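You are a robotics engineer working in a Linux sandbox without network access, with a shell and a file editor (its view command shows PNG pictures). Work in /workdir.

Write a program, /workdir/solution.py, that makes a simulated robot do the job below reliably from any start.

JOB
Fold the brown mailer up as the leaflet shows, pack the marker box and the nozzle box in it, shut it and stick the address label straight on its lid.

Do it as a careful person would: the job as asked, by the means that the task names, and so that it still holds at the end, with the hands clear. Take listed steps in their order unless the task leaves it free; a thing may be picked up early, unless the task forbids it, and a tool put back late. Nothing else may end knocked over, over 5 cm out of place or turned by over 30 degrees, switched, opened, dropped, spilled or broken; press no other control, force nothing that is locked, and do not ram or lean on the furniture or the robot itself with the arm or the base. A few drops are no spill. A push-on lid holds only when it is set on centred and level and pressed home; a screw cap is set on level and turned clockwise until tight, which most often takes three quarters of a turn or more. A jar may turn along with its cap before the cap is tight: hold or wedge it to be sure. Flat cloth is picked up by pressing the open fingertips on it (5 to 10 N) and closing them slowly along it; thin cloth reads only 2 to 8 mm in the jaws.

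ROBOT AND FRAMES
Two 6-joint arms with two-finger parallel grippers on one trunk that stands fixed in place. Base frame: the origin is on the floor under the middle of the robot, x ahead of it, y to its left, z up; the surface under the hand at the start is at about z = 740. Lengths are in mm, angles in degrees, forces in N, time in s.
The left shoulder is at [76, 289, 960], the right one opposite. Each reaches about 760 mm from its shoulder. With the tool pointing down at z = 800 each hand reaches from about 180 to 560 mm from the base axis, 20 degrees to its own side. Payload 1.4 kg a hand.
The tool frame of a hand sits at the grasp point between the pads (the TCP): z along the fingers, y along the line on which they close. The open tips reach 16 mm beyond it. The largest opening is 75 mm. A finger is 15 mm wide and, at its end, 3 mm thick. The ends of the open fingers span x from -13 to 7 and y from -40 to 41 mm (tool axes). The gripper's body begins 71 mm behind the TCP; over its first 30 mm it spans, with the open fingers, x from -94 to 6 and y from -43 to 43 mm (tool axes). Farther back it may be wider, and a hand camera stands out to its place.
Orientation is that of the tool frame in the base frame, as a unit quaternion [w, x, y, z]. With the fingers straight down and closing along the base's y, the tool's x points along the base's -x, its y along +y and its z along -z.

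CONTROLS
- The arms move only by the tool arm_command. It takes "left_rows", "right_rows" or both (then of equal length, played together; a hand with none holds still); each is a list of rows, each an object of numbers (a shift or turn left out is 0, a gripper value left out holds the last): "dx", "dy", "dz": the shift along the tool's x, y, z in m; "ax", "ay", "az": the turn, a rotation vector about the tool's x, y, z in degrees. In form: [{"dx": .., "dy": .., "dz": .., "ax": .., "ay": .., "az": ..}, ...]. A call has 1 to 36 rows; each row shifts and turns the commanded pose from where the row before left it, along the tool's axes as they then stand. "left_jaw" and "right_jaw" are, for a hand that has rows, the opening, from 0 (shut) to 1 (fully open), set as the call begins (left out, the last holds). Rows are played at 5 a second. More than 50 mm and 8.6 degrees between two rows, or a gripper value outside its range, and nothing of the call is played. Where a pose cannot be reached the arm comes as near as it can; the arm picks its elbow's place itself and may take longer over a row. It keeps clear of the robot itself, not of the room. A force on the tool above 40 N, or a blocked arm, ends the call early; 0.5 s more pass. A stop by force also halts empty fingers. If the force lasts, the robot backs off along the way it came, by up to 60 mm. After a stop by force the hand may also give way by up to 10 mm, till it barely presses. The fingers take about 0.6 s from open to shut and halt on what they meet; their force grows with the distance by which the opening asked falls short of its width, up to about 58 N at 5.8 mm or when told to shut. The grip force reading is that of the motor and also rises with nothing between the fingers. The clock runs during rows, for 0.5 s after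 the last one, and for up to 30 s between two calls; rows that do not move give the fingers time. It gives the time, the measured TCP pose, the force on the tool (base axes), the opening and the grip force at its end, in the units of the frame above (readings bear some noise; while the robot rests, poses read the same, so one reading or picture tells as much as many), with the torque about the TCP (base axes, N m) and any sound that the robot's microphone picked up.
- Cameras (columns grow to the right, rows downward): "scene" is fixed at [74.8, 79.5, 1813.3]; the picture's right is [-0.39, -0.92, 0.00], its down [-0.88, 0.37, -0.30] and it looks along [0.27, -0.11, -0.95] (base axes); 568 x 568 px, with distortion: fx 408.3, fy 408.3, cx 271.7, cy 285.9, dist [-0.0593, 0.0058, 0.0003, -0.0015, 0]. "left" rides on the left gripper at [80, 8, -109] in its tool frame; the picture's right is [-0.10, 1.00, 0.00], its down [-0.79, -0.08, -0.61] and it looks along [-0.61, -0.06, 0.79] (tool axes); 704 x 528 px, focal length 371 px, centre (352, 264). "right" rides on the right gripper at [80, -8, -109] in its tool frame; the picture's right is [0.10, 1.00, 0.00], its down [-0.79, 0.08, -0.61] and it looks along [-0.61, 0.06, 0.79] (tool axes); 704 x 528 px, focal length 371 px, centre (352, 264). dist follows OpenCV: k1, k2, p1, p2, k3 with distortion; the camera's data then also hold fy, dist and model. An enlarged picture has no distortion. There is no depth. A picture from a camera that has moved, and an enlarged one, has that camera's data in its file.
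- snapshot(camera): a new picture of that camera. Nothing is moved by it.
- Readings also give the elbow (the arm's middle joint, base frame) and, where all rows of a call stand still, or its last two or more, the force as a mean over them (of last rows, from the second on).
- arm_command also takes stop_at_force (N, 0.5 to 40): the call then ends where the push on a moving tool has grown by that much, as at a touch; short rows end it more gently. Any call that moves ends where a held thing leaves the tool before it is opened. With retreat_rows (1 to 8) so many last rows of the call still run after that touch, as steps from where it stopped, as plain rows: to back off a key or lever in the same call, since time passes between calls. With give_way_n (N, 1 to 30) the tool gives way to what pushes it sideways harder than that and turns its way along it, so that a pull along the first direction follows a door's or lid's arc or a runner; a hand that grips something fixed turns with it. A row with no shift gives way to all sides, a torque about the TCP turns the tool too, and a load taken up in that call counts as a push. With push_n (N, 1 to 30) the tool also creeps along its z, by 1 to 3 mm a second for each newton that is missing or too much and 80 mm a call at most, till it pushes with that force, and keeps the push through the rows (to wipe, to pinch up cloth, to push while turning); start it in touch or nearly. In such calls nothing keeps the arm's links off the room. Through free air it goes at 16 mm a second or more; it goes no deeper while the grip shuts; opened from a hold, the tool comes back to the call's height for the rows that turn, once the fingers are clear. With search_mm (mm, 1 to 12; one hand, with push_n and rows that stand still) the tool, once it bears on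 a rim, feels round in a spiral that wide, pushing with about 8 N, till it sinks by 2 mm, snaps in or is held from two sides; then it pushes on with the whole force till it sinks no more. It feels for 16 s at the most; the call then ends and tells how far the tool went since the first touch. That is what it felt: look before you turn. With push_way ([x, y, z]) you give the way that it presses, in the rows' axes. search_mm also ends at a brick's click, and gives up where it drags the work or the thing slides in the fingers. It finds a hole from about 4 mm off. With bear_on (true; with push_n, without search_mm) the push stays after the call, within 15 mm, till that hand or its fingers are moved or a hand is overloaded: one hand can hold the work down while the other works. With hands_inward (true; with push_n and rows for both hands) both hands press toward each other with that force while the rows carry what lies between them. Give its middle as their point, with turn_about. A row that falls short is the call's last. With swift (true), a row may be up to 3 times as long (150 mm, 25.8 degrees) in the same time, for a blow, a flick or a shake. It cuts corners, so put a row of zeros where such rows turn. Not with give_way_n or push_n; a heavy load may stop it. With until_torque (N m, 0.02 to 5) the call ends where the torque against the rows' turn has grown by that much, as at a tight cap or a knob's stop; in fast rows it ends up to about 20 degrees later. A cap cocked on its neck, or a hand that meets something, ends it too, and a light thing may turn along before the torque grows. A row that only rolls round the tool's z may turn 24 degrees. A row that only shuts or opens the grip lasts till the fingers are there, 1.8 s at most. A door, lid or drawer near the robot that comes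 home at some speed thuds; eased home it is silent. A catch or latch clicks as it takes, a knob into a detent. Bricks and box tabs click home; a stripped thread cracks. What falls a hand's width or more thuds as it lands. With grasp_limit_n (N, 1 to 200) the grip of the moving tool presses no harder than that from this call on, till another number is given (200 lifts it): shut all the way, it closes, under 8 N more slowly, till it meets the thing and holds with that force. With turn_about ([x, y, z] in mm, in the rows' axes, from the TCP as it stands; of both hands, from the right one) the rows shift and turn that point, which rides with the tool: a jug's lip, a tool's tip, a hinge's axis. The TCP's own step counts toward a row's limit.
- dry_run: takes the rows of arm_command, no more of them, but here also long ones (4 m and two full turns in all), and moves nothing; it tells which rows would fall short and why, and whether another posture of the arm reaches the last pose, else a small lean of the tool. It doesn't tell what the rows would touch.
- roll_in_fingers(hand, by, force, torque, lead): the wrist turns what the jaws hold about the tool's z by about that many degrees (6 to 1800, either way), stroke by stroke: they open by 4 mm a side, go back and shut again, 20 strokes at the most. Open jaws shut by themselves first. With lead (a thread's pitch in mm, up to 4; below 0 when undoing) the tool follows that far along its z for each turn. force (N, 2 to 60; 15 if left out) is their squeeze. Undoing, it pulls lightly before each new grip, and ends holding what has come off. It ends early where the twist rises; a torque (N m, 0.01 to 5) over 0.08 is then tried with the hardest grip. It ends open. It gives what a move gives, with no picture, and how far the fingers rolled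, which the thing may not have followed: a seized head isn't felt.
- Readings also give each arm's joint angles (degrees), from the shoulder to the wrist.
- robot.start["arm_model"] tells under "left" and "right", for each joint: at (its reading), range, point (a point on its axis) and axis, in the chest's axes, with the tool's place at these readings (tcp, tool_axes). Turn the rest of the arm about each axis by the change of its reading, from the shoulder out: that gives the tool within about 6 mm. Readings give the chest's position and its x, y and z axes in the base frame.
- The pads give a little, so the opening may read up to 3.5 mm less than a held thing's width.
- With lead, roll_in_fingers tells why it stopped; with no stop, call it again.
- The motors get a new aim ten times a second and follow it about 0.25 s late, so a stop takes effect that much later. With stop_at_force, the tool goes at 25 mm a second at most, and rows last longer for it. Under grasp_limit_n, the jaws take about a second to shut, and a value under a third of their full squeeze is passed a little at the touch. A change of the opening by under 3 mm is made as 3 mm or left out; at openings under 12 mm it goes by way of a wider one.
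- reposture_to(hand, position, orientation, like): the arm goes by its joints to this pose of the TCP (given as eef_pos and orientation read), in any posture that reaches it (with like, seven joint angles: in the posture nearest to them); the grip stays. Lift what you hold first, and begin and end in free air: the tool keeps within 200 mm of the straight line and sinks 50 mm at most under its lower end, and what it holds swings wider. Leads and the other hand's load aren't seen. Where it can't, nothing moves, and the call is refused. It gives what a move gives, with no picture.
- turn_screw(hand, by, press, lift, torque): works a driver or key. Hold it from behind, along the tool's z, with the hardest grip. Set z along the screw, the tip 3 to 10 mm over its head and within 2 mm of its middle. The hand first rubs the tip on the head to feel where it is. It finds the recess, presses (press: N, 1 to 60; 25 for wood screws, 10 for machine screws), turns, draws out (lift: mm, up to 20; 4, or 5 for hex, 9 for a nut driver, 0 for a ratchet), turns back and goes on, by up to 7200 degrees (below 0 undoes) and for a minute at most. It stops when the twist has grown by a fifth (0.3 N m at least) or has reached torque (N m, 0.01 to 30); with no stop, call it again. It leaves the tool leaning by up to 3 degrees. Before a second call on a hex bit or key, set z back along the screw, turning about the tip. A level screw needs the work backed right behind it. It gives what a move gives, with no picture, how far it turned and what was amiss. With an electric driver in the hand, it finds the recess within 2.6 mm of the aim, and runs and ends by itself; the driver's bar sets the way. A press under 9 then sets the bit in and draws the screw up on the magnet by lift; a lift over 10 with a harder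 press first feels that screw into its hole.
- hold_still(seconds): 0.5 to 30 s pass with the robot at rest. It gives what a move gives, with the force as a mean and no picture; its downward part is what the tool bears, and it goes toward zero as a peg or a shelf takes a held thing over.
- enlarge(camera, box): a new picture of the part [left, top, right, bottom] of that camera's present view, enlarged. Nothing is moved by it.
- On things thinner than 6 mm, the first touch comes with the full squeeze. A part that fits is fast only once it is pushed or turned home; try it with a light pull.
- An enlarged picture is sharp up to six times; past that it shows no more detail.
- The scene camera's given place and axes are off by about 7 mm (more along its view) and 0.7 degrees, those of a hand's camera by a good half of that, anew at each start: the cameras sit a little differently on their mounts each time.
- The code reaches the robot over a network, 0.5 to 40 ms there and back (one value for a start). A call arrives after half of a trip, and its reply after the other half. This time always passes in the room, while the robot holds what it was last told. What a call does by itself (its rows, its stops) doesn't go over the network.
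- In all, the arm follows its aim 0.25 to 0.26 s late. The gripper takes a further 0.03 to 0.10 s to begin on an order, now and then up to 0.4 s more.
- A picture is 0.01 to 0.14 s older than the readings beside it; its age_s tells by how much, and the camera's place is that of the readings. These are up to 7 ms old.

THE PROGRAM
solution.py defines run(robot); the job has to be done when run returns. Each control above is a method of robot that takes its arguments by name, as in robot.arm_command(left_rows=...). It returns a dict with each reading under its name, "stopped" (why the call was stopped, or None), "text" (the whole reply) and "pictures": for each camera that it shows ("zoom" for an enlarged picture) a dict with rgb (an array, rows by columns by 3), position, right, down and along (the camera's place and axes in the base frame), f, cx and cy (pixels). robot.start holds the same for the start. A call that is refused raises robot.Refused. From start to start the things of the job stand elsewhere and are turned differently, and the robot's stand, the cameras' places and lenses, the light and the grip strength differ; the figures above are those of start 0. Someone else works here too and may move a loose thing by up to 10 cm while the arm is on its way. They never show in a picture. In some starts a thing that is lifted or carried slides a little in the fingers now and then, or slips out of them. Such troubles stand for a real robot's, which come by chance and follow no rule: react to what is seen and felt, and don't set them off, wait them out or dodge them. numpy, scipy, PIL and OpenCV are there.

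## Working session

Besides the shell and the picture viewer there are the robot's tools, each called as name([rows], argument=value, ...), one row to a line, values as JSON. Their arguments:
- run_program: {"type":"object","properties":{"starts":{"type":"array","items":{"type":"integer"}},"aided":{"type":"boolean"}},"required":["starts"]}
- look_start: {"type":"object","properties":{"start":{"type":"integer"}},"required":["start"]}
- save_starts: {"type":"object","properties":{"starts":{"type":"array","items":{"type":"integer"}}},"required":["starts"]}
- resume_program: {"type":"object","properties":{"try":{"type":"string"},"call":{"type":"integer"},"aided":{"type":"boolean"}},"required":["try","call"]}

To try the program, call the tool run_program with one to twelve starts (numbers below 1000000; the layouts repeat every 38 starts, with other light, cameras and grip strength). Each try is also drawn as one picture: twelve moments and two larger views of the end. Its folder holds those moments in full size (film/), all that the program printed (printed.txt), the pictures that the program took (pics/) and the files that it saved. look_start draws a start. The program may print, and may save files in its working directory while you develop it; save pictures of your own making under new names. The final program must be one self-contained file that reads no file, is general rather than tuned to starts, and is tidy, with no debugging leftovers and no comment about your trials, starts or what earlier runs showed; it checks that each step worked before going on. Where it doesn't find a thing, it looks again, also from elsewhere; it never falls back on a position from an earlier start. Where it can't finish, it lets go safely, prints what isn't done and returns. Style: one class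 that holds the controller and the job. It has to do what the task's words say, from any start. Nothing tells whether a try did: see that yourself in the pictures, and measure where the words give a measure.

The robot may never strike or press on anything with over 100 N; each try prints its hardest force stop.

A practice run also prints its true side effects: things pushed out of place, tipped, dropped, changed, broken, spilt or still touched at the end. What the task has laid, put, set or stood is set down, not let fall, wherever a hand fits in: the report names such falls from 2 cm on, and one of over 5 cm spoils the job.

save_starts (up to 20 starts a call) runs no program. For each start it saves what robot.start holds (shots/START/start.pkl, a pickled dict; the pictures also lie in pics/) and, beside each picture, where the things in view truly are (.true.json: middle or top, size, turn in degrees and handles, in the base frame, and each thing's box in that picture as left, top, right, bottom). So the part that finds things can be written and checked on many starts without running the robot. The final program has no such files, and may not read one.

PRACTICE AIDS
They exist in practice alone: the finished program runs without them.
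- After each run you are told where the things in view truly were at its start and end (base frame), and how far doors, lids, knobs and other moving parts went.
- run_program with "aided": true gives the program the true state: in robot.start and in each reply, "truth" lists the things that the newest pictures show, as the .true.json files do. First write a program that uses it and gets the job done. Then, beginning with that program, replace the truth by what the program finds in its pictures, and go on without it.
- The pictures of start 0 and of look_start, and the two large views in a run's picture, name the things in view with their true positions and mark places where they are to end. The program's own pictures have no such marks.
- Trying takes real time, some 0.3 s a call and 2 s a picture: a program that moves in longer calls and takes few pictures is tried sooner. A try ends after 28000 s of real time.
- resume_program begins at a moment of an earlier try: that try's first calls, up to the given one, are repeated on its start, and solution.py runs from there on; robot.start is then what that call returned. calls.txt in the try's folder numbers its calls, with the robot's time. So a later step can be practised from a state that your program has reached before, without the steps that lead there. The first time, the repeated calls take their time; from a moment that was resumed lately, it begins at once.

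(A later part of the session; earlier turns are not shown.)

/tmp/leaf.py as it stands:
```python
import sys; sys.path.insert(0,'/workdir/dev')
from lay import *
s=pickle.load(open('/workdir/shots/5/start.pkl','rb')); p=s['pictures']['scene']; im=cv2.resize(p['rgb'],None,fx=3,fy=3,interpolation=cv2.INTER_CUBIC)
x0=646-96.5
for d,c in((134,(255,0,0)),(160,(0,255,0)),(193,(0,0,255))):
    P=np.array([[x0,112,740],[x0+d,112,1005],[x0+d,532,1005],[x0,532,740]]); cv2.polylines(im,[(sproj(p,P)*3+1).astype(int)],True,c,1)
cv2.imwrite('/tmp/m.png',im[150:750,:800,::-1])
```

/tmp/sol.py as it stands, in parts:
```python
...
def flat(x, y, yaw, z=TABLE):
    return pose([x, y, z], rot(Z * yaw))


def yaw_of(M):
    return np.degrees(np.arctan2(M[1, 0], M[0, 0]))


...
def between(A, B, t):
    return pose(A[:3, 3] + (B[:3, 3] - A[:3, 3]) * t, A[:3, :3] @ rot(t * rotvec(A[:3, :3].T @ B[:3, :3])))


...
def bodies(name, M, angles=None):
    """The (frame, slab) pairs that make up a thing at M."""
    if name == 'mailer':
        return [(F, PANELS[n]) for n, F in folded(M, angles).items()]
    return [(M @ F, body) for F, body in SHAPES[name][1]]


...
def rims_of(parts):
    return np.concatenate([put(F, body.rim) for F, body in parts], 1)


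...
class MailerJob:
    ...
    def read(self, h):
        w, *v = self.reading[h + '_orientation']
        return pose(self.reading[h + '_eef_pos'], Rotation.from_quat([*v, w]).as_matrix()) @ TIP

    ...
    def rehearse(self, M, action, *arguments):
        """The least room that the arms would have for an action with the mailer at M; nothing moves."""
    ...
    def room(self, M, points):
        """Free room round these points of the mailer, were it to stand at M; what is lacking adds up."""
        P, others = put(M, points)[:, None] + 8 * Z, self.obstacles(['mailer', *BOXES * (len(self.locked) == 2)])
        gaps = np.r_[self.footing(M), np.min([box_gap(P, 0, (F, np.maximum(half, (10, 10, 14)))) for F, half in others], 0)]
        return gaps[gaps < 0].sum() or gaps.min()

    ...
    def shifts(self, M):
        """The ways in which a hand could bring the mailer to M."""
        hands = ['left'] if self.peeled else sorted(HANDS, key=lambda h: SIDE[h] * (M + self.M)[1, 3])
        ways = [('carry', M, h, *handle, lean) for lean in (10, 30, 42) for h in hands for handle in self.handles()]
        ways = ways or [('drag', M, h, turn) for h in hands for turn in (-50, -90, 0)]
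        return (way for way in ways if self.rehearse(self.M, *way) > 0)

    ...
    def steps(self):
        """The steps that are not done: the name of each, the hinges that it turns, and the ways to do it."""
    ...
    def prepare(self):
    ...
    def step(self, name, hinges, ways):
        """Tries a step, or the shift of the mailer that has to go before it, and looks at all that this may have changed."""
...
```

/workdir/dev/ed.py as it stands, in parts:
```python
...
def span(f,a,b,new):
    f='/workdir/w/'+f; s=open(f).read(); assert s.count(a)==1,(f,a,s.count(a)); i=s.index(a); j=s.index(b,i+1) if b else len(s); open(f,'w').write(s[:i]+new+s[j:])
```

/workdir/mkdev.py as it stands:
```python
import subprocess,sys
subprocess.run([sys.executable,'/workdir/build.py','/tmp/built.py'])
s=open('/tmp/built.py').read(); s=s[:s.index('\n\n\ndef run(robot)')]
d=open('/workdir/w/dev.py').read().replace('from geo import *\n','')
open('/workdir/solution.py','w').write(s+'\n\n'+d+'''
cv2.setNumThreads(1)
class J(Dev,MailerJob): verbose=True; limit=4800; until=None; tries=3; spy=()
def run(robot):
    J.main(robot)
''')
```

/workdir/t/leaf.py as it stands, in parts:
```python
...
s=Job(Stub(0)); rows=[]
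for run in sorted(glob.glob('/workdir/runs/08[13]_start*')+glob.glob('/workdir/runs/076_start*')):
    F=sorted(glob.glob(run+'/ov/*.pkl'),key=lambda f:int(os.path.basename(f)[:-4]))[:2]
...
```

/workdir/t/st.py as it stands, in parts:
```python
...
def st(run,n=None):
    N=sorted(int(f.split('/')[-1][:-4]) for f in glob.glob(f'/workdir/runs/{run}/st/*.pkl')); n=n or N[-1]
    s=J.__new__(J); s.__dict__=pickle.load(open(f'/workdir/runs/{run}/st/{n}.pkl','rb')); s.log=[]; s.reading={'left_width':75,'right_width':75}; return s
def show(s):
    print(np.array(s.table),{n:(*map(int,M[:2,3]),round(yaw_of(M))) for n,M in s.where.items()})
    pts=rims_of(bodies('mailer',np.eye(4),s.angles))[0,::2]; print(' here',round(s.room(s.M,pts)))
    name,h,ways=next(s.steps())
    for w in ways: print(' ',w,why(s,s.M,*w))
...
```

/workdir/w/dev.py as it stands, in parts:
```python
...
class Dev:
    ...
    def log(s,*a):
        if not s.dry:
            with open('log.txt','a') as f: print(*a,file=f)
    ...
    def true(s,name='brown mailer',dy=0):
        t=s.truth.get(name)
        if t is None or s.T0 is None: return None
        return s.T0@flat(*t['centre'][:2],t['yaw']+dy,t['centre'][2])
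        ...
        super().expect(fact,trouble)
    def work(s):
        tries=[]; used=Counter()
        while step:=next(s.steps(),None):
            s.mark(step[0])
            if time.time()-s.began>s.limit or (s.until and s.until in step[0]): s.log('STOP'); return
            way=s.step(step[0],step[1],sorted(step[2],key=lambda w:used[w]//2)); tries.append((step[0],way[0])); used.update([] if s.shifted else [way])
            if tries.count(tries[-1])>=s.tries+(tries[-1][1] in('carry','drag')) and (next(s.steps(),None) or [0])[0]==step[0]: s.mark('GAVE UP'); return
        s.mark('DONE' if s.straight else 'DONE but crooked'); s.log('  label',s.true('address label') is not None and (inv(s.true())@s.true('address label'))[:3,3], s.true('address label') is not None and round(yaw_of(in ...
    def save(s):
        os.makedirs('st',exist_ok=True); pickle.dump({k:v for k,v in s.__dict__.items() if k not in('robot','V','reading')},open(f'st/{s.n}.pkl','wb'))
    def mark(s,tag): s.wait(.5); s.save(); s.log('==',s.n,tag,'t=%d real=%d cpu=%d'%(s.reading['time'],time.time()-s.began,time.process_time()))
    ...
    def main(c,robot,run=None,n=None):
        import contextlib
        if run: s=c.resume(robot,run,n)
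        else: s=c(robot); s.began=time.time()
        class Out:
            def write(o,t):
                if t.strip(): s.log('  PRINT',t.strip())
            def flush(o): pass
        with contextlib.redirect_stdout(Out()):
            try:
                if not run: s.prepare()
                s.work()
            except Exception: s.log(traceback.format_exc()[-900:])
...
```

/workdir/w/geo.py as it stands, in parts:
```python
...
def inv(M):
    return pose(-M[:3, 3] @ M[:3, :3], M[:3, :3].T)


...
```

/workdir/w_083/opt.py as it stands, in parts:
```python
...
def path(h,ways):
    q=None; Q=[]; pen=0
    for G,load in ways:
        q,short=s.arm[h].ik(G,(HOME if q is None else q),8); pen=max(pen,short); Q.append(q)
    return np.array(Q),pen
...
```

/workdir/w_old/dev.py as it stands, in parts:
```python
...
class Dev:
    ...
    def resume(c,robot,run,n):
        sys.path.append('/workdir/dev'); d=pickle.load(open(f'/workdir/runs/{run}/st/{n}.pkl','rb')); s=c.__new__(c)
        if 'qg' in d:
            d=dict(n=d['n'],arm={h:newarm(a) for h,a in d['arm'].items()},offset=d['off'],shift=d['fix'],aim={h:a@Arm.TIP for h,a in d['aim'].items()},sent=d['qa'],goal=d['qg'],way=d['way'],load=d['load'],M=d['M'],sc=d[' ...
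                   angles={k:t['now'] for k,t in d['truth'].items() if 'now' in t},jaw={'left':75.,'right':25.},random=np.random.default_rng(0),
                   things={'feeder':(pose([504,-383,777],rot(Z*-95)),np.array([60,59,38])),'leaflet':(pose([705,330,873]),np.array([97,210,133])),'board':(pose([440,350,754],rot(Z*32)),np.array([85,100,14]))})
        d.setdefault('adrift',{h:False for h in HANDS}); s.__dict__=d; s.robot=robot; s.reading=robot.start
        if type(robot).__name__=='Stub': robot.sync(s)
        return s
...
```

```bash
cd /workdir; cat w/lid.py; cat t/st.py
```

```text
from ops import *


class Lid(Ops):
    def grasp(self, name, end, lean, skew, side, high=0):
        """A pose with the fingers on the long sides of a box."""
        camera = rot(Z * skew) @ self.where[name][:3, 0] * end
        R = tilt(camera, (-camera, lean), (np.cross(Z, camera), side))
        return pose(self.where[name][:3, 3] + (high - 4 + abs(side) / 3) * Z, R)

    def pack(self, name, h, grip):
        """Takes a box by its long sides and lays it in the mailer, on what is there already."""
        self.allow('board', *BOXES)
        self.travel(h, (self.grasp(name, *grip) @ pose([20, 0, -90]), FREE), 75)
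        self.locate(name, [h])
        source, above = self.where[name], self.grasp(name, *grip, 45)
        for high in (25, 0):
            self.move(h, [(self.grasp(name, *grip, high), FREE)], 8 + high / 2)
            self.expect(np.linalg.norm(self.lag(h)) < 11, f'the {h} hand does not get to the {name}')
            if high:
                self.settle(h, 1.5)
        self.pinch(h, name, 20, 38)
        try:
            self.stow(name, h, above, grip[1], abs(grip[3]))
        except RuntimeError:
            self.where[name] = source
            if self.loaded(h) and not self.dry:
                self.lift(h, 70)
                self.travel(h, (above, FREE))
            raise
        self.locate(name, [h])
        corners = put(inv(self.M), corners_of(self.parts(name)))
        self.expect((np.abs(corners[:, :2] - [0, 3]) < [80, 49]).all(), f'the {name} does not lie in the middle of the mailer')
        del self.where[name]
        self.packed += (name,)

    def loaded(self, h):
        """Whether the hand holds a box."""
        return self.jaw[h] == 0 and self.reading[h + '_width'] > 38

    def stow(self, name, h, above, lean, side):
        """Carries the box in the hand over the side wall and sets it down."""
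        u, floor = SIDE[h] * X, 2 * MID + 20 * len(self.packed)
        R = rot(X * 7) @ tilt(u, (-u, lean))
        middle = R @ put(inv(self.tool(h)), self.where[name][:3, 3])

        def way(x, y, z, press=0):
            return self.place(x * u + y * Y + (z + side / 2) * Z - middle, R, -press * Z)

        def carry(*waypoints):
            self.move(h, waypoints)
            self.expect(self.loaded(h), f'the {name} has slipped out')

        carry((above, FREE))
        carry(way(190, -20, 95))
        self.look()
        self.allow('mailer', 'board', *BOXES)
        carry(way(190, -20, 95), way(0, -12, 92))
        self.settle(h, 1.5)
        self.move(h, [way(0, -2, floor + 24), way(0, -2, floor + 12, 2)], 8)
        self.expect(self.lag(h)[2] > -7, f'the {name} does not go down into the mailer')
        self.grip(h, min(75, self.reading[h + '_width'] + 12))
        self.move(h, [way(0, -10, 75), way(20, -16, 110)], 10)
        self.where[name] = self.M @ pose([0, -2, floor + 10])

    def set_down(self, h):
        """Lowers the box in the hand till it rests on something."""
        G = self.meant(h)
        for z in np.arange(G[2, 3], 4, -8):
            if self.lag(h)[2] > -5:
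                self.move(h, [self.place([*G[:2, 3], z], G[:3, :3])])

    def wing(self, h):
        """Pushes a wing of the upright lid round from behind as far as it goes, while the other hand holds the tray down."""
        u, name = SIDE[h] * X, f'{h} wing'
        rest = np.clip(self.angles[name], 0, 75)

        def way(a, push=0, off=0, high=0):
            along, behind = rot(-SIDE[h] * a * Z) @ u, rot(-SIDE[h] * a * Z) @ Y
            p = 82.3 * u + (56.4 - 1.5 * push * behind[1]) * Y + (112 + high) * Z + 40 * along + (6 + off) * behind
            R = tilt(heading(-90 - 20 * SIDE[h]), (Y, np.interp(a, (0, 75, 150), (-10, 10, 46))), (-u, 52))
            return self.place(p, R, -push * behind)

        self.hold(OTHER[h], -10 * u - 5 * Y + 43 * Z, 0, 35, 15, -68)
        self.travel(h, way(rest, off=16, high=20), 0)
        self.verify()
        self.move(h, [way(rest, off=10)], 8)
        self.settle(h, 1.5)
        self.move(h, [way(rest, 1)] + [way(a, 3 if 50 < a < 120 else 4) for a in np.linspace(rest + 10, 155, 11)], 6)
        self.wait(13)
        self.move(h, [way(a, 4 * (a - 80) / 75) for a in (140, 120, 100, 80)] + [way(80, off=20)], 10)
        self.angles[name] = 92.

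    def crease(self, h, top=75):
        """Pinches the tuck flap and turns it forward."""
        u, rest = SIDE[h] * X, np.clip(self.angles['tuck flap'], 0, 30)

        def way(t, back=0, press=0):
            F = folded(np.eye(4), {'back wall': 90, 'tuck flap': t})['tuck flap']
            R = F[:3, :3] @ frame(rot(Z * -SIDE[h] * 35) @ -Y, u)
            return self.place(put(F, 40 * u + (231 + 18) * Y + MID * Z) - back * R[:, 2], R, press * (-Z - .3 * Y))

        self.travel(h, way(rest, 60), 36)
        self.verify()
        self.move(h, [way(rest, 50)])
        self.settle(h, 1.5)
        self.move(h, [way(rest)], 10)
        self.pinch(h, 'tuck flap', 30)
        self.move(h, [way(t, 0, 6) for t in np.linspace(rest, top, 9)], turn=4)
        self.wait(8)
        self.angles['tuck flap'] = rest = .65 * (top - 13)
        self.move(h, [way(t, 0, 6 * (t - rest) / (top - rest)) for t in np.linspace(top, rest, 4)[1:]])
        self.grip(h, 26)
        self.move(h, [way(rest, 60)])

    def shut(self, h):
        """Combs the tuck flap down, takes it and the lid between the fingers, steers it behind the front wall and presses the lid home."""
        u, rest = SIDE[h] * X, self.angles['tuck flap']

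        def comb(t, push=0, high=0):
            lid = np.interp(t, (45, 70, 90, 125), (0, 6, 6, 0))
            F = folded(np.eye(4), {'back wall': 90, 'lid': lid, 'tuck flap': t})['tuck flap']
            R = tilt(u, (-u, 30), (Y, np.interp(t, (37, 125), (12, 0))))
            return self.finger(put(F, 20 * u + (231 + 44) * Y) + high * Z, R, -Y, 66, push * F[:3, 2])

        def corner(lid, press, lean, depth=36, sway=0):
            F = folded(np.eye(4), {'back wall': 90, 'lid': lid})['lid']
            R = tilt(u, (-u, np.interp(lid, (0, 60), (30, 15))), (Y, lean))
            return self.finger(put(F, (20 + sway) * u + (231 - depth) * Y), R, Y, self.jaw[h], np.interp(lid, (0, 15, 25), (0, 1.5, 0)) * F[:3, 2] - press * Z)

        self.travel(h, comb(rest - 26, high=30), 66)
        self.verify()
        self.move(h, [comb(rest - 26)], 10)
        self.settle(h, 1.5)
        for angles in np.array_split(np.linspace(rest - 14, 115, 9), 3):
            self.move(h, [comb(t, np.interp(t, (rest, 100), (0, 3.5))) for t in angles], 8)
        self.jaw[h] = 38
        self.move(h, [corner(0, 4, -8)], 6, grasp_limit_n=200)
        for angles in ((8, 16), (25, 36), (48, 60), (70,)):
            self.move(h, [corner(a, np.interp(a, (15, 30, 50), (5, 3, 2)), .65 * a - 8) for a in angles], 15, 8)
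        self.jaw[h] = 42
        for sway, press in ((0, 3.5), (7, 5.5), (-7, 7.5), (0, 9)):
            self.move(h, [corner(74, press, 32, 32, sway)], 15, 8)
            if self.lag(h)[2] > -7:
                break
        if self.lag(h)[2] <= -7:
            self.jaw[h] = 75
            self.move(h, [corner(62, 0, 24, 32), corner(45, 0, 15, 32)], 8, 4)
            self.lift(h, 70)
            raise RuntimeError('the lid is stuck on its way down')
        for a, self.jaw[h], lean in ((76, 50, 24), (78, 60, 16), (80, 72, 10)):
            self.move(h, [corner(a, press, lean, 32)], 15, 8)
        self.move(h, [corner(a, max(press, more), 6, 28) for a, more in ((86, 4), (90, 8), (90, 14))], 5)
        self.wait(8)
        self.lift(h, 50)
        self.angles.update({'lid': 90., 'tuck flap': 90.})

    def press(self, h, turn):
        """Presses a lid that has risen a little home again."""
        self.hold(h, (0, -35, 63 + 1.6 * (90 - self.angles['lid'])), 60, 12, 4, turn)
        G = self.meant(h)
        G[2, 3] = 66
        self.bear(h, G, -14 * Z)
        self.wait(8)
        self.pressed = True
        self.angles.update({'lid': 90., 'tuck flap': 90.})

    def label(self, *grip):
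        if not self.peeled:
            self.take_label('right', *grip)
        self.lay_label('right', *grip)

    def take_label(self, h, end, lean, slant):
        """Peels the label off its feeder by its free end."""
        def way(y, z):
            return self.where['label'] @ pose(y * Y + z * Z + swung(Y, lean, self.jaw[h] / 2), tilt(end * X, (Y, lean)) @ rot(Y * slant)), FREE

        self.allow('label', 'feeder')
        self.jaw[h] = 40
        self.travel(h, way(-60, 40))
        self.locate('label', ['scene', h])
        self.move(h, [way(-53, 5), way(-46, -14)], 10)
        self.settle(h)
        self.move(h, [way(-30, -14), way(-29, 2), way(-21, 4)], 3)
        for self.jaw[h] in (27, 14):
            self.move(h, [way(-21, 4)], 4)
        self.jaw[h] = 0
        self.move(h, [way(-21, 4)] * 4, 2, grasp_limit_n=6)
        self.pinch(h, 'label', 6, 0)
        self.move(h, [way(.23 * n - 21, .64 * n) for n in (20, 35, 50, 64)] + [way(-6, 80), way(-30, 110)], 4)
        self.expect(self.reading[h + '_width'] > 0, 'the label has slipped out')
        self.peeled = end, lean, slant

    def lay_label(self, h, end, lean, slant):
        """Rolls the label onto the lid, far end first, and lets go of it while the other hand presses that end on."""
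        g, R = OTHER[h], tilt(end * X, (Y, lean - 9)) @ rot(Y * slant)

        def way(n, high=0, back=0):
            return self.place(SPOT + [0, .34 * n - 23 - back, .75 * n + high] + swung(Y, lean - 9, self.jaw[h] / 2), R)

        self.allow('mailer')
        self.travel(h, way(67, 55))
        self.travel(g, self.touch(g, -20, 28, 85), 0)
        self.verify()
        self.move(h, [way(67, 45), way(67, 12)], 8)
        self.settle(h)
        self.move(h, [way(n) for n in (64, 45, 25, 8)], 4)
        self.labelled = True
        self.move(g, [self.touch(g, 0, 25, 12)])
        self.settle(g)
        self.move(g, [self.touch(g, 0, 25, 2), self.touch(g, 0, 25, 0, 8)], 6)
        self.jaw[h], self.peeled = 14, None
        self.move(h, [way(8)] * 2)
        self.move(h, [way(8, 3, 50), way(8, 50, 50)], 5)

    def touch(self, h, x, y, high, force=0):
        """A waypoint on or over the label on the lid."""
        return self.place(SPOT + [x, y, 1.5 + high], tilt(SIDE[h] * X, (-SIDE[h] * X, 28)), -force * Z)

    def dab(self, h):
        """Presses all of the label down."""
        self.travel(h, self.touch(h, -13, 27, 45), 12)
        self.verify()
        for y in (27, 0, -27):
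            for x in (-13, 13):
                self.move(h, [self.touch(h, x, y, *how) for how in ((14,), (2,), (0, 8), (0, 8), (2,), (14,))], 8)
        self.dabbed = True
import sys,glob; sys.path.insert(0,'/workdir/t')
from why import *
np.set_printoptions(precision=0,suppress=True,linewidth=170)
def st(run,n=None):
    N=sorted(int(f.split('/')[-1][:-4]) for f in glob.glob(f'/workdir/runs/{run}/st/*.pkl')); n=n or N[-1]
    s=J.__new__(J); s.__dict__=pickle.load(open(f'/workdir/runs/{run}/st/{n}.pkl','rb')); s.log=[]; s.reading={'left_width':75,'right_width':75}; return s
def show(s):
    print(np.array(s.table),{n:(*map(int,M[:2,3]),round(yaw_of(M))) for n,M in s.where.items()})
    pts=rims_of(bodies('mailer',np.eye(4),s.angles))[0,::2]; print(' here',round(s.room(s.M,pts)))
    name,h,ways=next(s.steps())
    for w in ways: print(' ',w,why(s,s.M,*w))
if __name__=='__main__':
    for a in sys.argv[1:]: print(a); show(st(*a.split('/')))
```

```bash
cd /workdir; export OPENBLAS_NUM_THREADS=1; (timeout 200 python t/plan.py 20 > /tmp/p20.txt 2>&1 &) ; sed -i "s#glob.glob('/workdir/runs/08\[13\]_start\*')+glob.glob('/workdir/runs/076_start\*')#glob.glob('/workdir/runs/083_start*')#" t/leaf.py; timeout 150 python t/leaf.py; sleep 5; cat /tmp/p20.txt
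```

```text
083_start117 3 red 0.019 yel 0.026 min 197 score 0.52 (580, 409, -90) (585, 499, -89) None
083_start119 3 red 0.010 yel 0.030 min 205 score 0.64 (554, 309, -90) (546, 323, -89) None
083_start121 9 red -0.012 yel 0.012 min 210 score 0.49 None None None
083_start122 3 red 0.030 yel 0.054 min 141 score 0.51 (589, 230, -87) (577, 231, -87) None
083_start123 3 red 0.016 yel 0.024 min 216 score 0.58 (638, 246, -86) (629, 271, -84) None
083_start125 3 red 0.002 yel 0.019 min 219 score 0.57 (624, 359, -96) (620, 364, -97) None
083_start126 3 red 0.001 yel 0.017 min 237 score 0.43 (650, 492, -128) (633, 480, -119) None
083_start128 3 red 0.011 yel 0.032 min 178 score 0.55 (552, 268, -90) (565, 273, -90) None
083_start129 3 red 0.007 yel 0.044 min 192 score 0.60 (569, 268, -88) (572, 276, -89) None
083_start130 3 red 0.011 yel 0.023 min 206 score 0.48 (535, 329, -88) (554, 318, -90) None
083_start132 3 red 0.003 yel 0.015 min 227 score 0.62 (551, 380, -93) (515, 428, -92) None
083_start146 4 red 0.002 yel 0.013 min 242 score 0.57 (504, 149, -89) (490, 154, -88) None
```

```bash
cd /workdir; cat w/eye.py
```

```text
from ctl import *


class Eye(Ctl):
    # ---- seeing

    def view(self, camera, picture):
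        """A picture with its camera's pose on what carries it, and that carrier's joint readings."""
        U, _, V = np.linalg.svd(np.c_[picture['right'], picture['down'], picture['along']])
        given, fixed = pose(picture['position'], U @ V), camera == 'scene'
        view = SimpleNamespace(camera=camera, rgb=picture['rgb'], f=picture['f'], centre=np.array([picture['cx'], picture['cy']]),
                               seat=given if fixed else inv(self.read(camera)) @ given, q=None if fixed else self.joints(camera))
        view.C = self.eye(view, view.q)
        return view

    def eye(self, view, q):
        """The true pose of a view's camera when its arm reads q."""
        error = self.mount[view.camera]
        seat = pose(view.seat[:3, 3] + error[:3], rot(error[3:]) @ view.seat[:3, :3])
        return seat if q is None else self.tool(view.camera, q) @ seat

    def hide(self, view, names=()):
        """Marks what the arms and the named things cover in a view, and with these things all that lies off the table."""
        view.hidden = silhouette(view.rgb.shape[:2], self.parts(*names), lambda P: project(view, P)[0])
        view.hidden = cv2.dilate(view.hidden, np.ones((9, 9), 'u1'))
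        if names:
            v, u = np.indices(view.hidden.shape, 'f4')
            dx, dz = ((u - view.centre[0]) * row[0] + (v - view.centre[1]) * row[1] + view.f * row[2] for row in view.C[[0, 2]])
            x = view.C[0, 3] + dx * (TABLE - view.C[2, 3]) / np.minimum(dz, -1)
            view.hidden[(x < self.table[0]) | (x > self.table[1])] = 1
        for h in HANDS:
            centres, radii = self.spheres(h, self.joints(h), self.reading[h + '_width'])
            for u, scale, r in zip(*project(view, centres), radii):
                if scale * r < .45 * view.f:
                    cv2.circle(view.hidden, u.round().astype(int).tolist(), int(scale * (1.2 * r + 4)), 1, -1)
        return view

    def shoot(self, camera, points=None, names=()):
        """A new picture; that of the scene camera is enlarged to the points."""
        if camera != 'scene':
            return self.hide(self.view(camera, self.call('snapshot', camera=camera)['pictures'][camera]), names)
        u, size = project(self.lens[camera], points)[0], len(self.lens[camera].rgb)
        half = np.clip(np.ptp(u, axis=0).max() / 2 + 12, 45, size / 2)
        middle = np.clip((u.min(0) + u.max(0)) / 2, half, size - half)
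        return self.hide(self.view(camera, self.call('enlarge', camera=camera, box=[*map(float, middle - half), *map(float, middle + half)])['pictures']['zoom']), names)

    def views(self, name, cameras=('scene', *HANDS), margin=25):
        """New pictures from those cameras that have the thing in sight."""
        parts, views = self.parts(name), []
        others = [n for n in self.where if n != name] if name == 'mailer' else []
        for camera in cameras:
            lens = SimpleNamespace(**vars(self.lens[camera]))
            lens.C = self.eye(lens, None if camera == 'scene' else self.joints(camera))
            if len(self.contour(self.hide(lens, others), parts)[0]) > 15:
                points = corners_of(parts)
                views.append(self.shoot(camera, np.r_[points + margin, points - margin, points + margin * (X - Y), points - margin * (X - Y)], others))
        return views

    def contour(self, view, parts):
        """The rim points (level, index) that bound a thing's silhouette in a view, and the way out of it at each."""
        P, along = rims_of(parts), np.concatenate([body.along @ F[:3, :3].T for F, body in parts])
        out = unit(np.cross(along, P[0] - view.C[:3, 3]) + 1e-9)
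        out = np.array([-out, out]) * np.where((out * (P[1] - P[0])).sum(-1) < 0, -1, 1)[:, None]
        u, scale = project(view, P)
        mask = silhouette(view.rgb.shape[:2], parts, lambda Q: project(view, Q)[0]) | view.hidden
        clear = (sample(view.hidden, u, 1) == 0) & (scale < view.f / 30)
        for far in (.3, 3):
            clear &= sample(mask, project(view, P + out * (far + 1.5 / scale)[..., None])[0], 1) == 0
        level, index = np.nonzero(clear)
        return level, index, out[level, index]

    def fit(self, views, name, M, spread, hinges=None, reaches=(14, 9, 6, 4, 2.5, 2), wobble=1.):
        """Moves a thing's model, within `spread` and the hinges' spreads, till its silhouette meets the pictures' edges.
        Each view may be turned a little as well, since no camera is quite where it is thought to be."""
        hinges = hinges or {}
        images, count = [likeness(view.rgb, name, project(view, M[:3, 3])[1]) for view in views], 6 + len(hinges)
        prior = np.r_[spread, list(hinges.values()), np.repeat([wobble * (.03 if view.camera == 'scene' else .3) for view in views], 3)] ** -2.

        def state(x):
            return M @ nudge(x), {**self.angles, **{n: self.angles[n] + d for n, d in zip(hinges, x[6:])}}

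        x = np.zeros(len(prior))
        for reach in reaches:
            parts = bodies(name, *state(x))
            P = rims_of(parts)
            slopes = np.array([(rims_of(bodies(name, *state(x + .05 * e))) - P) / .05 for e in np.eye(len(x))[:count]])
            J, misses, shown = [np.zeros((0, len(x)))], [np.zeros(0)], 0
            for k, view, image in zip(range(count, len(x), 3), views, images):
                level, index, out = self.contour(view, parts)
                rays = P[level, index] - view.C[:3, 3]
                points = view.C[:3, 3] + rays @ rot(x[k:k + 3]).T
                steps = np.maximum(reach / 14, .4 / project(view, points)[1])[:, None] * np.arange(-17, 18)
                u = project(view, points[:, None] + out[:, None] * steps[..., None])[0]
                values, covered = np.cumsum(sample(image, u), 1), np.cumsum(sample(view.hidden, u, 1), 1)
                edges = (2 * values[:, 4:-4] - values[:, :-8] - values[:, 8:]) / 4 * (covered[:, 8:] == covered[:, :-8])
                peak = np.clip((edges * (1 - np.linspace(-.6, .6, edges.shape[1]) ** 2)).argmax(1), 1, edges.shape[1] - 2)
                a, b, c = (edges[np.arange(len(peak)), peak + i] for i in (-1, 0, 1))
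                miss = (peak - 12.5 + np.clip((a - c) / (2 * (a - 2 * b + c) - 1e-6), -1, 1)) * steps[:, 18]
                rows = np.zeros((len(index), len(x)))
                rows[:, :count], rows[:, k:k + 3] = (slopes[:, level, index] * out).sum(-1).T, np.radians(np.cross(rays, out))
                J.append(rows[b > .14])
                misses.append(miss[b > .14])
                shown += len(index)
            J, misses, d = np.concatenate(J), np.concatenate(misses), np.zeros(len(x))
            for _ in range(5):
                rest = misses - J @ d
                weight = 1 / (1 + (rest / max(.9, reach / 4)) ** 2) / 6
                known = J.T @ (J * weight[:, None]) + np.diag(prior)
                d = np.linalg.solve(known, J.T @ (weight * misses) - prior * x)
            x = x + d
        met = np.sum(np.abs(rest) < 1.8)
        return SimpleNamespace(M=state(x)[0], angles=state(x)[1], met=met, share=met / max(shown, 1), cov=np.linalg.inv(known)[:6, :6])

    def search(self, views, name, middle, span, yaws, z=None, cell=4, whole=True):
        """The pose within `span` of `middle` where a thing's silhouette stands out best in the pictures."""
        z = (TABLE if name == 'mailer' else SHAPES[name][0]) if z is None else z
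        size = np.linalg.norm(corners_of(bodies(name, np.eye(4), self.angles)), axis=1).max()
        k, (m, n) = int(1.15 * size / cell) + 8, (np.ones(2) * span / cell).astype(int)
        grid = np.stack(np.meshgrid(np.arange(-m - k, m + k + 1) * cell + middle[0], np.arange(-n - k, n + k + 1) * cell + middle[1], z, indexing='ij'), -1)[:, :, 0]
        tops = []
        for view in views:
            u = project(view, grid)[0]
            seen = (sample(view.hidden, u, 1) == 0).astype('f4')
            tops.append((seen, seen * sample(likeness(view.rgb, name, whole * project(view, grid[m + k, n + k])[1]), u)))
        best = []
        for yaw in yaws:
            sums, parts = np.zeros((2, 2, 2 * m + 1, 2 * n + 1)), bodies(name, flat(*middle[:2], yaw, z), self.angles)
            for view, top in zip(views, tops):
                eye = view.C[:3, 3]
                inside = silhouette((2 * k + 1,) * 2, parts, lambda P: ((eye + (P - eye) * (eye[2] - z) / np.maximum(eye[2] - P[:, 2:], 20))[:, 1::-1] - middle[1::-1]) / cell + k)
                ring = cv2.dilate(inside, np.ones((9, 9), 'u1')) - inside
                sums += [[cv2.matchTemplate(image, (mask / max(mask.sum(), 1)).astype('f4'), cv2.TM_CCORR) for image in top] for mask in (inside, ring)]
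            means = sums[:, 1] / (sums[:, 0] + 1e-3)
            score = (means[0] - means[1]) * np.sqrt(np.clip(sums[:, 0].min(0) / .8, 0, 1))
            i, j = np.unravel_index(score.argmax(), score.shape)
            best.append((score[i, j], middle[0] + (i - m) * cell, middle[1] + (j - n) * cell, yaw))
        score, *found = max(best)
        return flat(*found, z), score

    def vantages(self, h, point, count, far=(190, 340)):
        """Postures, as unlike each other as may be, in which the hand's camera looks at the point."""
        q = self.random.uniform([-95, -10, 20, -50, 50, -108], [95, 100, 150, 80, 130, 108], (60000, 6))
        tools = self.tool(h, q)
        seen = np.einsum('nji,nj->ni', tools[:, :3, :3], point - tools[:, :3, 3])
        Q = put(inv(self.lens[h].seat), seen)
        q = q[(tools[:, 2, 2] < -.6) & (Q[:, 2] > far[0]) & (Q[:, 2] < far[1]) & (np.abs(Q[:, 0]) < .4 * Q[:, 2]) &
              (np.abs(Q[:, 1] / Q[:, 2] + .28) < .22) & (np.abs(tools[:, 1, 3] - point[1]) < 200) &
              (tools[:, 2, :3] @ self.lens[h].seat[:3, 3] + tools[:, 2, 3] > point[2] + 175)]
        q = q[self.clearance(h, q, 75) > 45]
        chosen = []
        while len(chosen) < min(count, len(q)):
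            apart = [np.linalg.norm((q - p) * [1, 1, 1, 1, 1.5, .7], axis=1) for p in chosen or [q.mean(0)]]
            chosen.append(q[np.min(apart, 0).argmax() if chosen else apart[0].argmin()])
        return sorted(chosen, key=lambda p: p[5])

    def find(self, views, name, middle=(450, 0), span=(280, 620), z=None):
        """Searches the pictures for a thing and fits it there; None if nothing looks like it."""
        cell, least = {'mailer': (6, .35), 'leaflet': (6, .33), 'board': (4, .3), 'label': (3, .6)}.get(name, (3, .22))
        yaws = np.arange(*{'mailer': (-180, 180), 'leaflet': (-108, -71)}.get(name, (-180, 0)), 6)
        M, score = self.search(views, name, np.array(middle), np.array(span), yaws, z, cell, False)
        M, near = self.search(views, name, M[:3, 3], 10 * cell, yaws, z, cell)
        if max(score, near * (name not in BOXES)) < least:
            return None
        M = self.search(views, name, M[:3, 3], 5 * cell, yaw_of(M) + np.arange(-6, 7, 2), z, cell)[0]
        return self.refine(views, name, M)

    def refine(self, views, name, M):
        return self.fit(views, name, M, [12, 12, .01, .01, .01, 5], reaches=(12, 8, 5, 3, 2))

    def discover(self, *names, least=0):
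        """Finds things on the table. The hands look from at least so many more places, and from others while any is missing."""
        views = [self.shoot('scene', np.array([(x, y, TABLE) for x in (150, 750) for y in (-620, 620)]))] + [self.shoot(h) for h in HANDS]
        missing = list(names)
        for count, (h, x, y) in enumerate(((None, 0, 0), ('left', 460, 340), ('right', 480, -390), ('left', 380, 120), ('right', 380, -150),
                                           ('left', 350, 420), ('right', 350, -480))):
            for q in self.vantages(h, np.array([x, y, TABLE + 40]), 1, (300, 440)) if h else ():
                self.travel(h, (self.tool(h, q), FREE), 75)
                views.append(self.shoot(h))
                self.park(h)
            for name in list(missing) * (count >= least):
                near = {'mailer': ((400, -40), (210, 350)), 'leaflet': ((620, 0), (240, 620)),
                        'board': (self.where.get(BOXES[0], np.eye(4))[:2, 3], (140, 140))}
                if fit := self.find(views, name, *near.get(name, ())):
                    self.where[name] = fit.M
                    missing.remove(name)
            if not missing:
                return
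        raise RuntimeError(f"cannot find the {' or the '.join(missing)}")

    def scan(self, views, M, hinge):
        """The angle of a hinge at which the mailer's silhouette best covers the brown in the pictures."""
        angles = np.arange(0, 97, 4)
        gains = -np.abs(angles - self.angles[hinge]) * 8.
        for view in views:
            worth = (np.clip(likeness(view.rgb, 'mailer'), 0, 1) - .5) * (view.hidden == 0) / project(view, M[:3, 3])[1] ** 2
            for i, angle in enumerate(angles):
                parts = bodies('mailer', M, {**self.angles, hinge: angle})
                gains[i] += worth[silhouette(worth.shape, parts, lambda P: project(view, P)[0]) > 0].sum()
        return float(angles[gains.argmax()])

    def match(self, views, M, hinges):
        """Fits the mailer from M on: first its place, then the angles of the named hinges as well."""
        spread, before = [8, 8, .01, .01, .01, 3], self.angles
        fit = self.fit(views, 'mailer', M, spread)
        if hinges:
            self.angles = dict(before)
            for hinge in hinges:
                self.angles[hinge] = self.scan(views, fit.M, hinge)
            fit = self.fit(views, 'mailer', fit.M, spread, dict.fromkeys(hinges, 5))
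        self.angles = before
        return fit

    def look(self, *hinges):
        """Finds the mailer anew, with the angles of the named hinges. Tells how far it lies from where it was thought to be."""
        if self.dry:
            return 0
        before = self.M
        fit = self.match(self.views('mailer'), before, hinges)
        if fit.share < .65:
            views = self.views('mailer', margin=120)
            moved = self.match(views, self.search(views, 'mailer', before[:3, 3], 140, yaw_of(before) + np.arange(-40, 41, 4))[0], hinges)
            fit = moved if moved.share > fit.share + .1 else fit
        self.where['mailer'], self.angles, self.share = flat(*fit.M[:2, 3], yaw_of(fit.M)), fit.angles, fit.share
        far, turn = gap(before, self.M)
        return far + 2 * turn

    def locate(self, name, cameras):
        """Finds a small thing anew near its last place, and gives up the move if it has gone."""
        if not self.dry:
            before, views = self.where[name], self.views(name, cameras, 40)
            fit, found = self.refine(views, name, before), self.find(views, name, before[:2, 3], (45, 45), before[2, 3])
            self.expect(found, f'the {name} is not where it was')
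            fit = found if found.met > 1.1 * fit.met else fit
            self.where[name] = M = fit.M if fit.M[:3, 0] @ before[:3, 0] > 0 else fit.M @ flat(0, 0, 180, 0)
            self.expect(fit.share > .45 and gap(M, before)[0] < 22 and gap(M, before)[1] < 20, f'the {name} has moved')

    def fingertips(self, h, views):
        """Pixels of the open fingers' ends, which are dark in all of the hand's pictures."""
        red, lens = np.max([view.rgb[..., 0] for view in views], 0).astype('f4'), SimpleNamespace(**vars(self.lens[h]))
        lens.C, found = lens.seat, []
        for u, v in project(lens, FINGER_ENDS)[0].astype(int):
            patch = cv2.resize(red[v - 40:v + 50, u - 40:u + 40], None, fx=4, fy=4, interpolation=cv2.INTER_CUBIC)
            dark = patch < (np.percentile(patch[:80], 30) + np.percentile(patch[-100:], 15)) / 2
            _, labels, sizes, _ = cv2.connectedComponentsWithStats(cv2.morphologyEx(dark.astype('u1'), cv2.MORPH_OPEN, np.ones((9, 9), 'u1')))
            rows, columns = np.nonzero(labels == 1 + sizes[1:, 4].argmax())
            found.append([u - 40.5 + (columns[rows < rows.min() + 12].mean() + .5) / 4, v - 40.5 + rows.min() / 4])
        return np.array(found)

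    def adjust(self, sights, ends):
        """Solves for the errors of joints, trunk and cameras that make all sights of the flat blank agree."""
        spread = np.r_[np.tile([1, 1, 1, 2, 2.5, 2.5, 3, 3, 3, .3, .3, .3], 2), 10, 10, 8, .5, .5, 1, 5, .5, 1, 30, 30, 10]
        start, trunk = self.M, pose([0, 0, 900])
        weights = [np.linalg.inv(np.linalg.cholesky(cov / 4 + np.diag([.7] * 3 + [.17] * 3) ** 2 * (view.camera != 'scene'))) for view, _, cov in sights]

        def misses(x):
            errors = x * spread
            for i, h in enumerate(HANDS):
                self.offset[h], self.mount[h] = errors[12 * i:12 * i + 6], errors[12 * i + 6:12 * i + 12]
            self.mount['scene'], self.stand = errors[24:30], trunk @ nudge(np.r_[0, 0, errors[30:33], 0]) @ inv(trunk)
            self.where['mailer'], out = start @ flat(*errors[33:], 0), [x]
            for (view, seen, _), weight in zip(sights, weights):
                E = inv(self.eye(view, view.q) @ seen) @ self.M
                out.append(weight @ np.r_[E[:3, 3], np.degrees(cv2.Rodrigues(E[:3, :3])[0][:, 0])])
            for h in HANDS:
                lens = SimpleNamespace(**{**vars(self.lens[h]), 'C': self.eye(self.lens[h], None)})
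                out.append((project(lens, FINGER_ENDS)[0] - ends[h]).ravel() / .8)
            return np.concatenate(out)

        x = np.zeros(36)
        for scale in (100, 10, 4, 3, 3):
            rest = misses(x)
            J = np.array([misses(x + 1e-3 * e) - rest for e in np.eye(36)]).T * 1e3
            weight = np.r_[np.ones(36), 1 / (1 + (rest[36:] / scale) ** 2)]
            x -= np.linalg.solve(J.T @ (J * weight[:, None]), J.T @ (weight * rest))
        return misses(x)

    def calibrate(self):
        """Looks at the flat blank from many postures to learn where the hands and cameras truly are."""
        for _ in range(3):
            views = self.views('mailer', ['scene'])
            for h in HANDS:
                for q in self.vantages(h, self.M[:3, 3], 9):
                    self.travel(h, (self.tool(h, q), FREE), 75)
                    views.append(self.shoot(h, names=['leaflet', 'board']))
                self.park(h)
            if self.solve_errors(views + self.views('mailer', ['scene'])):
                self.find_table(views)
                return
            self.discover('mailer')
        raise RuntimeError('the pictures of the blank do not agree')

    def solve_errors(self, views):
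        """Calibrates from pictures of the flat blank; false if the blank moved between them."""
        ends = {h: self.fingertips(h, [view for view in views if view.camera == h]) for h in HANDS}
        for reaches in ((24, 16, 10, 6, 4, 2.5, 2), (8, 5, 3, 2, 2)):
            sights = []
            for view in views:
                view.C, M = self.eye(view, view.q), self.M
                if reaches[0] > 10:
                    M = self.search([view], 'mailer', M[:3, 3], 42, yaw_of(M) + np.arange(-6, 7, 3), cell=6)[0]
                fit = self.fit([view], 'mailer', M, [30, 30, 20, 4, 4, 4], reaches=reaches, wobble=.01)
                if fit.share > .6 and fit.met > 30:
                    sights.append((view, inv(view.C) @ fit.M, fit.cov))
            misses = self.adjust(sights, ends)[36:-8].reshape(-1, 6)
        good = [view.camera for (view, _, _), miss in zip(sights, misses) if np.linalg.norm(miss) < 8]
        return min(map(good.count, HANDS)) >= 5 and good.count('scene') == 2

    def find_table(self, views):
        """Finds the table's front and back edge, where its grey gives way to the redder floor."""
        ahead = np.arange(160, 1100, 3.)
        grid, green, count = np.array([[(x, y, TABLE) for y in range(-300, 301, 10)] for x in ahead]), 0, 0
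        for view in views:
            view.C = self.eye(view, view.q)
            u = project(view, grid)[0]
            seen = sample(view.hidden | silhouette(view.hidden.shape, self.parts('mailer', 'leaflet'), lambda P: project(view, P)[0]), u, 1) == 0
            r, g, b = (sample(view.rgb[..., c].astype('f4'), u) for c in range(3))
            green, count = green + (seen * np.clip((g - r) / (r + g + b + 40), -.03, .03)).sum(1), count + seen.sum(1)
        front, back = ahead <= max(160, self.M[0, 3] - 100), ahead > self.M[0, 3] + 250
        least = min(-.012, (np.median((green / (count + 3))[~front & ~back]) - .03) / 2)
        sums = np.r_[0, np.cumsum((green - least * count) / (count + 10))[:-1]]
        self.table = ahead[sums[front].argmin()], ahead[back][sums[back].argmax()]
```

```bash
cd /workdir; for k in 122 129 132; do grep '^==' runs/083_start$k/log.txt | tail -25; echo; done; cat /tmp/p20.txt; cat t/why.py
```

```text
== 55 fold the right back ear t=116 real=234 cpu=24
== 104 fold the left back ear t=191 real=370 cpu=27
== 122 fold the left back ear t=212 real=418 cpu=29
== 174 prise up the front wall t=289 real=591 cpu=31
== 193 prise up the front wall t=340 real=949 cpu=96
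== 236 raise the front wall t=402 real=1079 cpu=99
== 259 raise the front wall t=428 real=1130 cpu=102
== 294 fold the right front ear t=486 real=1231 cpu=103
== 322 fold the left front ear t=535 real=1326 cpu=105
== 351 raise the back wall t=585 real=1437 cpu=107
== 419 lock the first side wall t=688 real=1698 cpu=112
== 487 lock the second side wall t=831 real=1991 cpu=115
== 508 lock the second side wall t=858 real=2039 cpu=116
== 555 pack the marker box t=937 real=2197 cpu=119
== 583 pack the nozzle box t=979 real=2261 cpu=121
== 609 fold the right wing t=1018 real=2327 cpu=123
== 642 fold the left wing t=1074 real=2434 cpu=126
== 671 crease the tuck flap t=1134 real=2539 cpu=129
== 693 shut the lid t=1170 real=2608 cpu=131
== 709 shut the lid t=1222 real=2742 cpu=187
== 738 stick the label on t=1274 real=2845 cpu=191
== 778 press the label down t=1351 real=2998 cpu=193
== 799 DONE t=1399 real=3076 cpu=196

== 55 fold the right back ear t=111 real=235 cpu=23
== 104 fold the left back ear t=182 real=367 cpu=26
== 151 prise up the front wall t=253 real=522 cpu=28
== 174 prise up the front wall t=310 real=872 cpu=97
== 220 raise the front wall t=375 real=1012 cpu=100
== 250 fold the right front ear t=428 real=1109 cpu=102
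== 277 fold the left front ear t=476 real=1211 cpu=103
== 304 raise the back wall t=526 real=1309 cpu=105
== 368 lock the first side wall t=631 real=1577 cpu=109
== 427 lock the second side wall t=749 real=1837 cpu=111
== 446 lock the second side wall t=774 real=1882 cpu=112
== 494 pack the marker box t=858 real=2049 cpu=114
== 518 pack the nozzle box t=892 real=2103 cpu=117
== 538 fold the right wing t=923 real=2150 cpu=119
== 564 fold the left wing t=975 real=2243 cpu=121
== 589 crease the tuck flap t=1029 real=2339 cpu=123
== 605 shut the lid t=1063 real=2401 cpu=124
== 620 shut the lid t=1119 real=2578 cpu=228
== 650 stick the label on t=1172 real=2666 cpu=232
== 694 press the label down t=1251 real=2833 cpu=235
== 715 DONE t=1298 real=2908 cpu=238

== 55 fold the right back ear t=111 real=232 cpu=23
== 103 fold the left back ear t=184 real=361 cpu=26
== 147 prise up the front wall t=255 real=529 cpu=28
== 166 prise up the front wall t=308 real=932 cpu=105
== 209 raise the front wall t=371 real=1067 cpu=108
== 229 raise the front wall t=394 real=1112 cpu=109
== 259 fold the right front ear t=447 real=1211 cpu=111
== 288 fold the left front ear t=498 real=1311 cpu=113
== 317 raise the back wall t=549 real=1426 cpu=115
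== 333 raise the back wall t=599 real=1543 cpu=148
== 395 lock the first side wall t=701 real=1783 cpu=153
== 441 lock the second side wall t=793 real=1965 cpu=156
== 484 pack the marker box t=868 real=2113 cpu=158
== 503 pack the nozzle box t=901 real=2163 cpu=160
== 527 fold the right wing t=936 real=2218 cpu=162
== 545 fold the right wing t=958 real=2256 cpu=163
== 573 fold the left wing t=1015 real=2357 cpu=165
== 594 fold the left wing t=1043 real=2412 cpu=167
== 621 crease the tuck flap t=1097 real=2514 cpu=170
== 642 shut the lid t=1135 real=2586 cpu=171
== 665 shut the lid t=1195 real=2725 cpu=217
== 700 stick the label on t=1256 real=2840 cpu=220
== 742 press the label down t=1342 real=2985 cpu=223
== 763 DONE t=1390 real=3062 cpu=225

import sys; sys.path.insert(0,'/workdir/t')
from plan import *
def why(s,M,*way):
    rec=[]
    class W(type(s)):
        def follow(g,h,path,**k):
            f=sys._getframe(1); fr=[]
            while f and f.f_code.co_name!='rehearse':
                if f.f_code.co_name not in('move','travel','bear'): fr.append('%s:%d'%(f.f_code.co_name,f.f_lineno))
                f=f.f_back
            g.fr=fr[0]; return super().follow(h,path,**k)
        def apart(g,h,c,r,postures):
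            o,z=g.spheres(OTHER[h],postures[OTHER[h]],g.jaw[OTHER[h]]); D=np.linalg.norm(c[...,None,:]-o,axis=-1)-z-r[:,None]
            k='cmd' if postures is g.sent else 'goal'
            if hasattr(g,'fr') and c.ndim==3:
                i=np.unravel_index(D.argmin(),D.shape); rec.append((D.min().round(),k,'arm',g.fr,h[0],int(i[-2]),int(i[-1]))); rec.append((box_gap(c,r,PLATFORM).min().round(),k,'platform',g.fr,h[0]))
            return super().apart(h,c,r,postures)
        def clearance(g,h,q,jaw,touching=()):
            if hasattr(g,'fr') and np.ndim(q)==2:
                c,r=g.spheres(h,q,jaw)
                for n in g.where:
                    if n not in touching: rec.append((min(box_gap(c,r,(F@b.centre,b.half)).min() for F,b in g.parts(n)).round(),n,g.fr,h[0]))
            return super().clearance(h,q,jaw,touching)
        def move(g,*a,**k):
            try: super().move(*a,**k)
            except RuntimeError as e: rec.append((-99,str(e),sys._getframe(1).f_lineno)); raise
        def travel(g,*a,**k):
            try: super().travel(*a,**k)
            except RuntimeError as e: rec.append((-99,str(e),sys._getframe(1).f_lineno)); raise
    t=copy.copy(s); t.__class__=W; r=t.rehearse(M,*way)
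    return round(r),[' '.join(map(str,x)) for x in sorted(rec,key=lambda x:x[0])[:3] if x[0]<12]
if __name__=='__main__':
    s=setup(35)
    for sp in((408,-31,-90),(395,0,-90),(440,0,-90),(400,-150,-90),(380,-150,-120),(450,60,-60)):
        for h in HANDS: print(sp,h,*why(s,flat(*sp),(),'front_wall',h))
    s.locked=HANDS; s.angles={n:90. for n in PANELS}; s.angles['bottom']=0
    for end in(1,-1): print(why(s,flat(380,0,-90),('label','feeder'),'label','right',end,55))
```

```bash
cd /workdir; export OPENBLAS_NUM_THREADS=1; cat > t/brute.py <<'E'
import sys,time; sys.path.insert(0,'/workdir/t')
from st import *
for a in sys.argv[1:]:
    s=st(*a.split('/')); s.pressed=False; name,h,ways=next(s.steps()); ways=list(ways); show(s)
    pts=rims_of(bodies('mailer',np.eye(4),s.angles))[0,::2]; R=[]
    for x in range(335,491,30):
        for y in range(-240,121,30):
            for yaw in range(-125,-49,10):
                M=flat(x,y,yaw); r=s.room(M,pts)
                if r>-25:
                    L=[(s.rehearse(M,*w),w) for w in ways]; l,w=max(L)
                    if l>-25:
                        p=min(s.room(between(s.M,M,t),pts) for t in np.linspace(0,1,9))
                        print(a,x,y,yaw,'room %.0f path %.0f lee %.0f'%(r,p,l),w,'shift',bool(next(s.shifts(M),None)),flush=True)
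E
timeout 40 python t/st.py 083_start146/174; cat /tmp/p20.txt
```

```text
083_start146/174
[ 169. 1018.] {'mailer': (332, -123, -115), 'leaflet': (490, 154, -88), 'label': (389, -442, -107), 'marker box': (311, 197, 180), 'nozzle box': (308, 281, 179), 'board': (307, 237, 180), 'feeder': (389, -442, -107)}
 here 10
  ('prise', 'right', 10, 44) (-99, ['-99 the left hand cannot reach [441. -71. 821.] 45', '-54.0 cmd platform prise:117 r', '-52.0 goal platform prise:117 r'])
  ('prise', 'left', 10, 44) (-172, ['-57.0 cmd platform prise:117 l', '-57.0 cmd platform prise:119 l', '-55.0 goal platform prise:117 l'])
  ('prise', 'right', 28, 44) (-202, ['-67.0 cmd platform prise:119 r', '-66.0 cmd platform prise:121 r', '-66.0 goal platform prise:121 r'])
  ('prise', 'left', 28, 44) (-172, ['-57.0 cmd platform prise:117 l', '-57.0 cmd platform prise:119 l', '-55.0 goal platform prise:117 l'])
  ('prise', 'right', 10, 28) (-99, ['-99 the left hand cannot reach [441. -71. 821.] 45', '-42.0 cmd platform prise:117 r', '-40.0 goal platform prise:117 r'])
  ('prise', 'left', 10, 28) (-125, ['-42.0 cmd platform prise:117 l', '-42.0 cmd platform prise:119 l', '-39.0 goal platform prise:117 l'])
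  ('prise', 'right', 28, 28) (-162, ['-54.0 cmd platform prise:119 r', '-52.0 goal platform prise:119 r', '-47.0 cmd platform prise:121 r'])
  ('prise', 'left', 28, 28) (-125, ['-42.0 cmd platform prise:117 l', '-42.0 cmd platform prise:119 l', '-39.0 goal platform prise:117 l'])
```

```bash
cd /workdir; export OPENBLAS_NUM_THREADS=1; python - <<'E'
import sys; sys.path.insert(0,'/workdir/dev'); from ed import *
span('dev.py',"    def work(s):","    def save(s):","""    def step(s,name,*a):
        s.mark(name)
        if time.time()-s.began>s.limit: raise RuntimeError('STOP: out of real time')
        return super().step(name,*a)
    def work(s):
        super().work()
        s.mark('DONE' if s.straight else 'DONE but crooked'); s.log('  label',s.true('address label') is not None and (inv(s.true())@s.true('address label'))[:3,3], s.true('address label') is not None and round(yaw_of(inv(s.true())@s.true('address label')),1))
""")
sub('dev.py',"""                if not run: s.prepare()
                s.work()""","""                s.work() if run else s.run()""")
E
sed -n '/def step/,/def save/p' w/dev.py; sed -i 's/limit=4800/limit=3700/' mkdev.py; python mkdev.py; python -c "
import ast;ast.parse(open('/workdir/solution.py').read())
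import sys; sys.path.insert(0,'/workdir'); import solution; print(solution.J.__mro__)"; cat /tmp/p20.txt; cat t/log.sh
```

```text
    def step(s,name,*a):
        s.mark(name)
        if time.time()-s.began>s.limit: raise RuntimeError('STOP: out of real time')
        return super().step(name,*a)
    def work(s):
        super().work()
        s.mark('DONE' if s.straight else 'DONE but crooked'); s.log('  label',s.true('address label') is not None and (inv(s.true())@s.true('address label'))[:3,3], s.true('address label') is not None and round(yaw_of(inv(s.true())@s.true('address label')),1))
    def save(s):
1739 lines; longest 179
(<class 'solution.J'>, <class 'solution.Dev'>, <class 'solution.MailerJob'>, <class 'object'>)
#!/bin/bash
r=$1; shift
for k in "$@"; do echo "--- $k"; grep -E "^==|way|!!|>>|PRINT|Error|look.*step|STOP|File|locate" runs/${r}_start$k/log.txt | awk '/^==/{printf "\n%s %s", $2, $(NF-2); next} {sub(/^ +/,""); sub(/look [0-9]+ step /,""); sub(/PRINT Trouble while trying to [a-z ]*:/,"T:"); printf " | %s", substr($0,1,130)}' | sed -e 's/ moved / mv/g' -e 's/ [0-9.]*s |/ |/g' -e 's/ [0-9.]*s$//'; echo; done
```

```bash
cd /workdir; for i in $(seq 1 24); do if [ -s /tmp/p20.txt ]; then break; fi; pgrep -f t/plan.py >/dev/null || break; sleep 5; done; cat /tmp/p20.txt; export OPENBLAS_NUM_THREADS=1; (nice -n 19 timeout 1500 python t/brute.py 083_start146/174 > /tmp/brute.txt 2>&1 &)
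```

```text
20 (431,-94,-68) be1 [cl lbe10 395,-30,-85] be [cr rbe10 425,-105,-110] p1 fw fe fe bw [cr fw10 395,-30,-85] sw sw p p [cr fw10 395,0,-90] w w c [cl fw10 395,30,-75] s l5 d 107s
```

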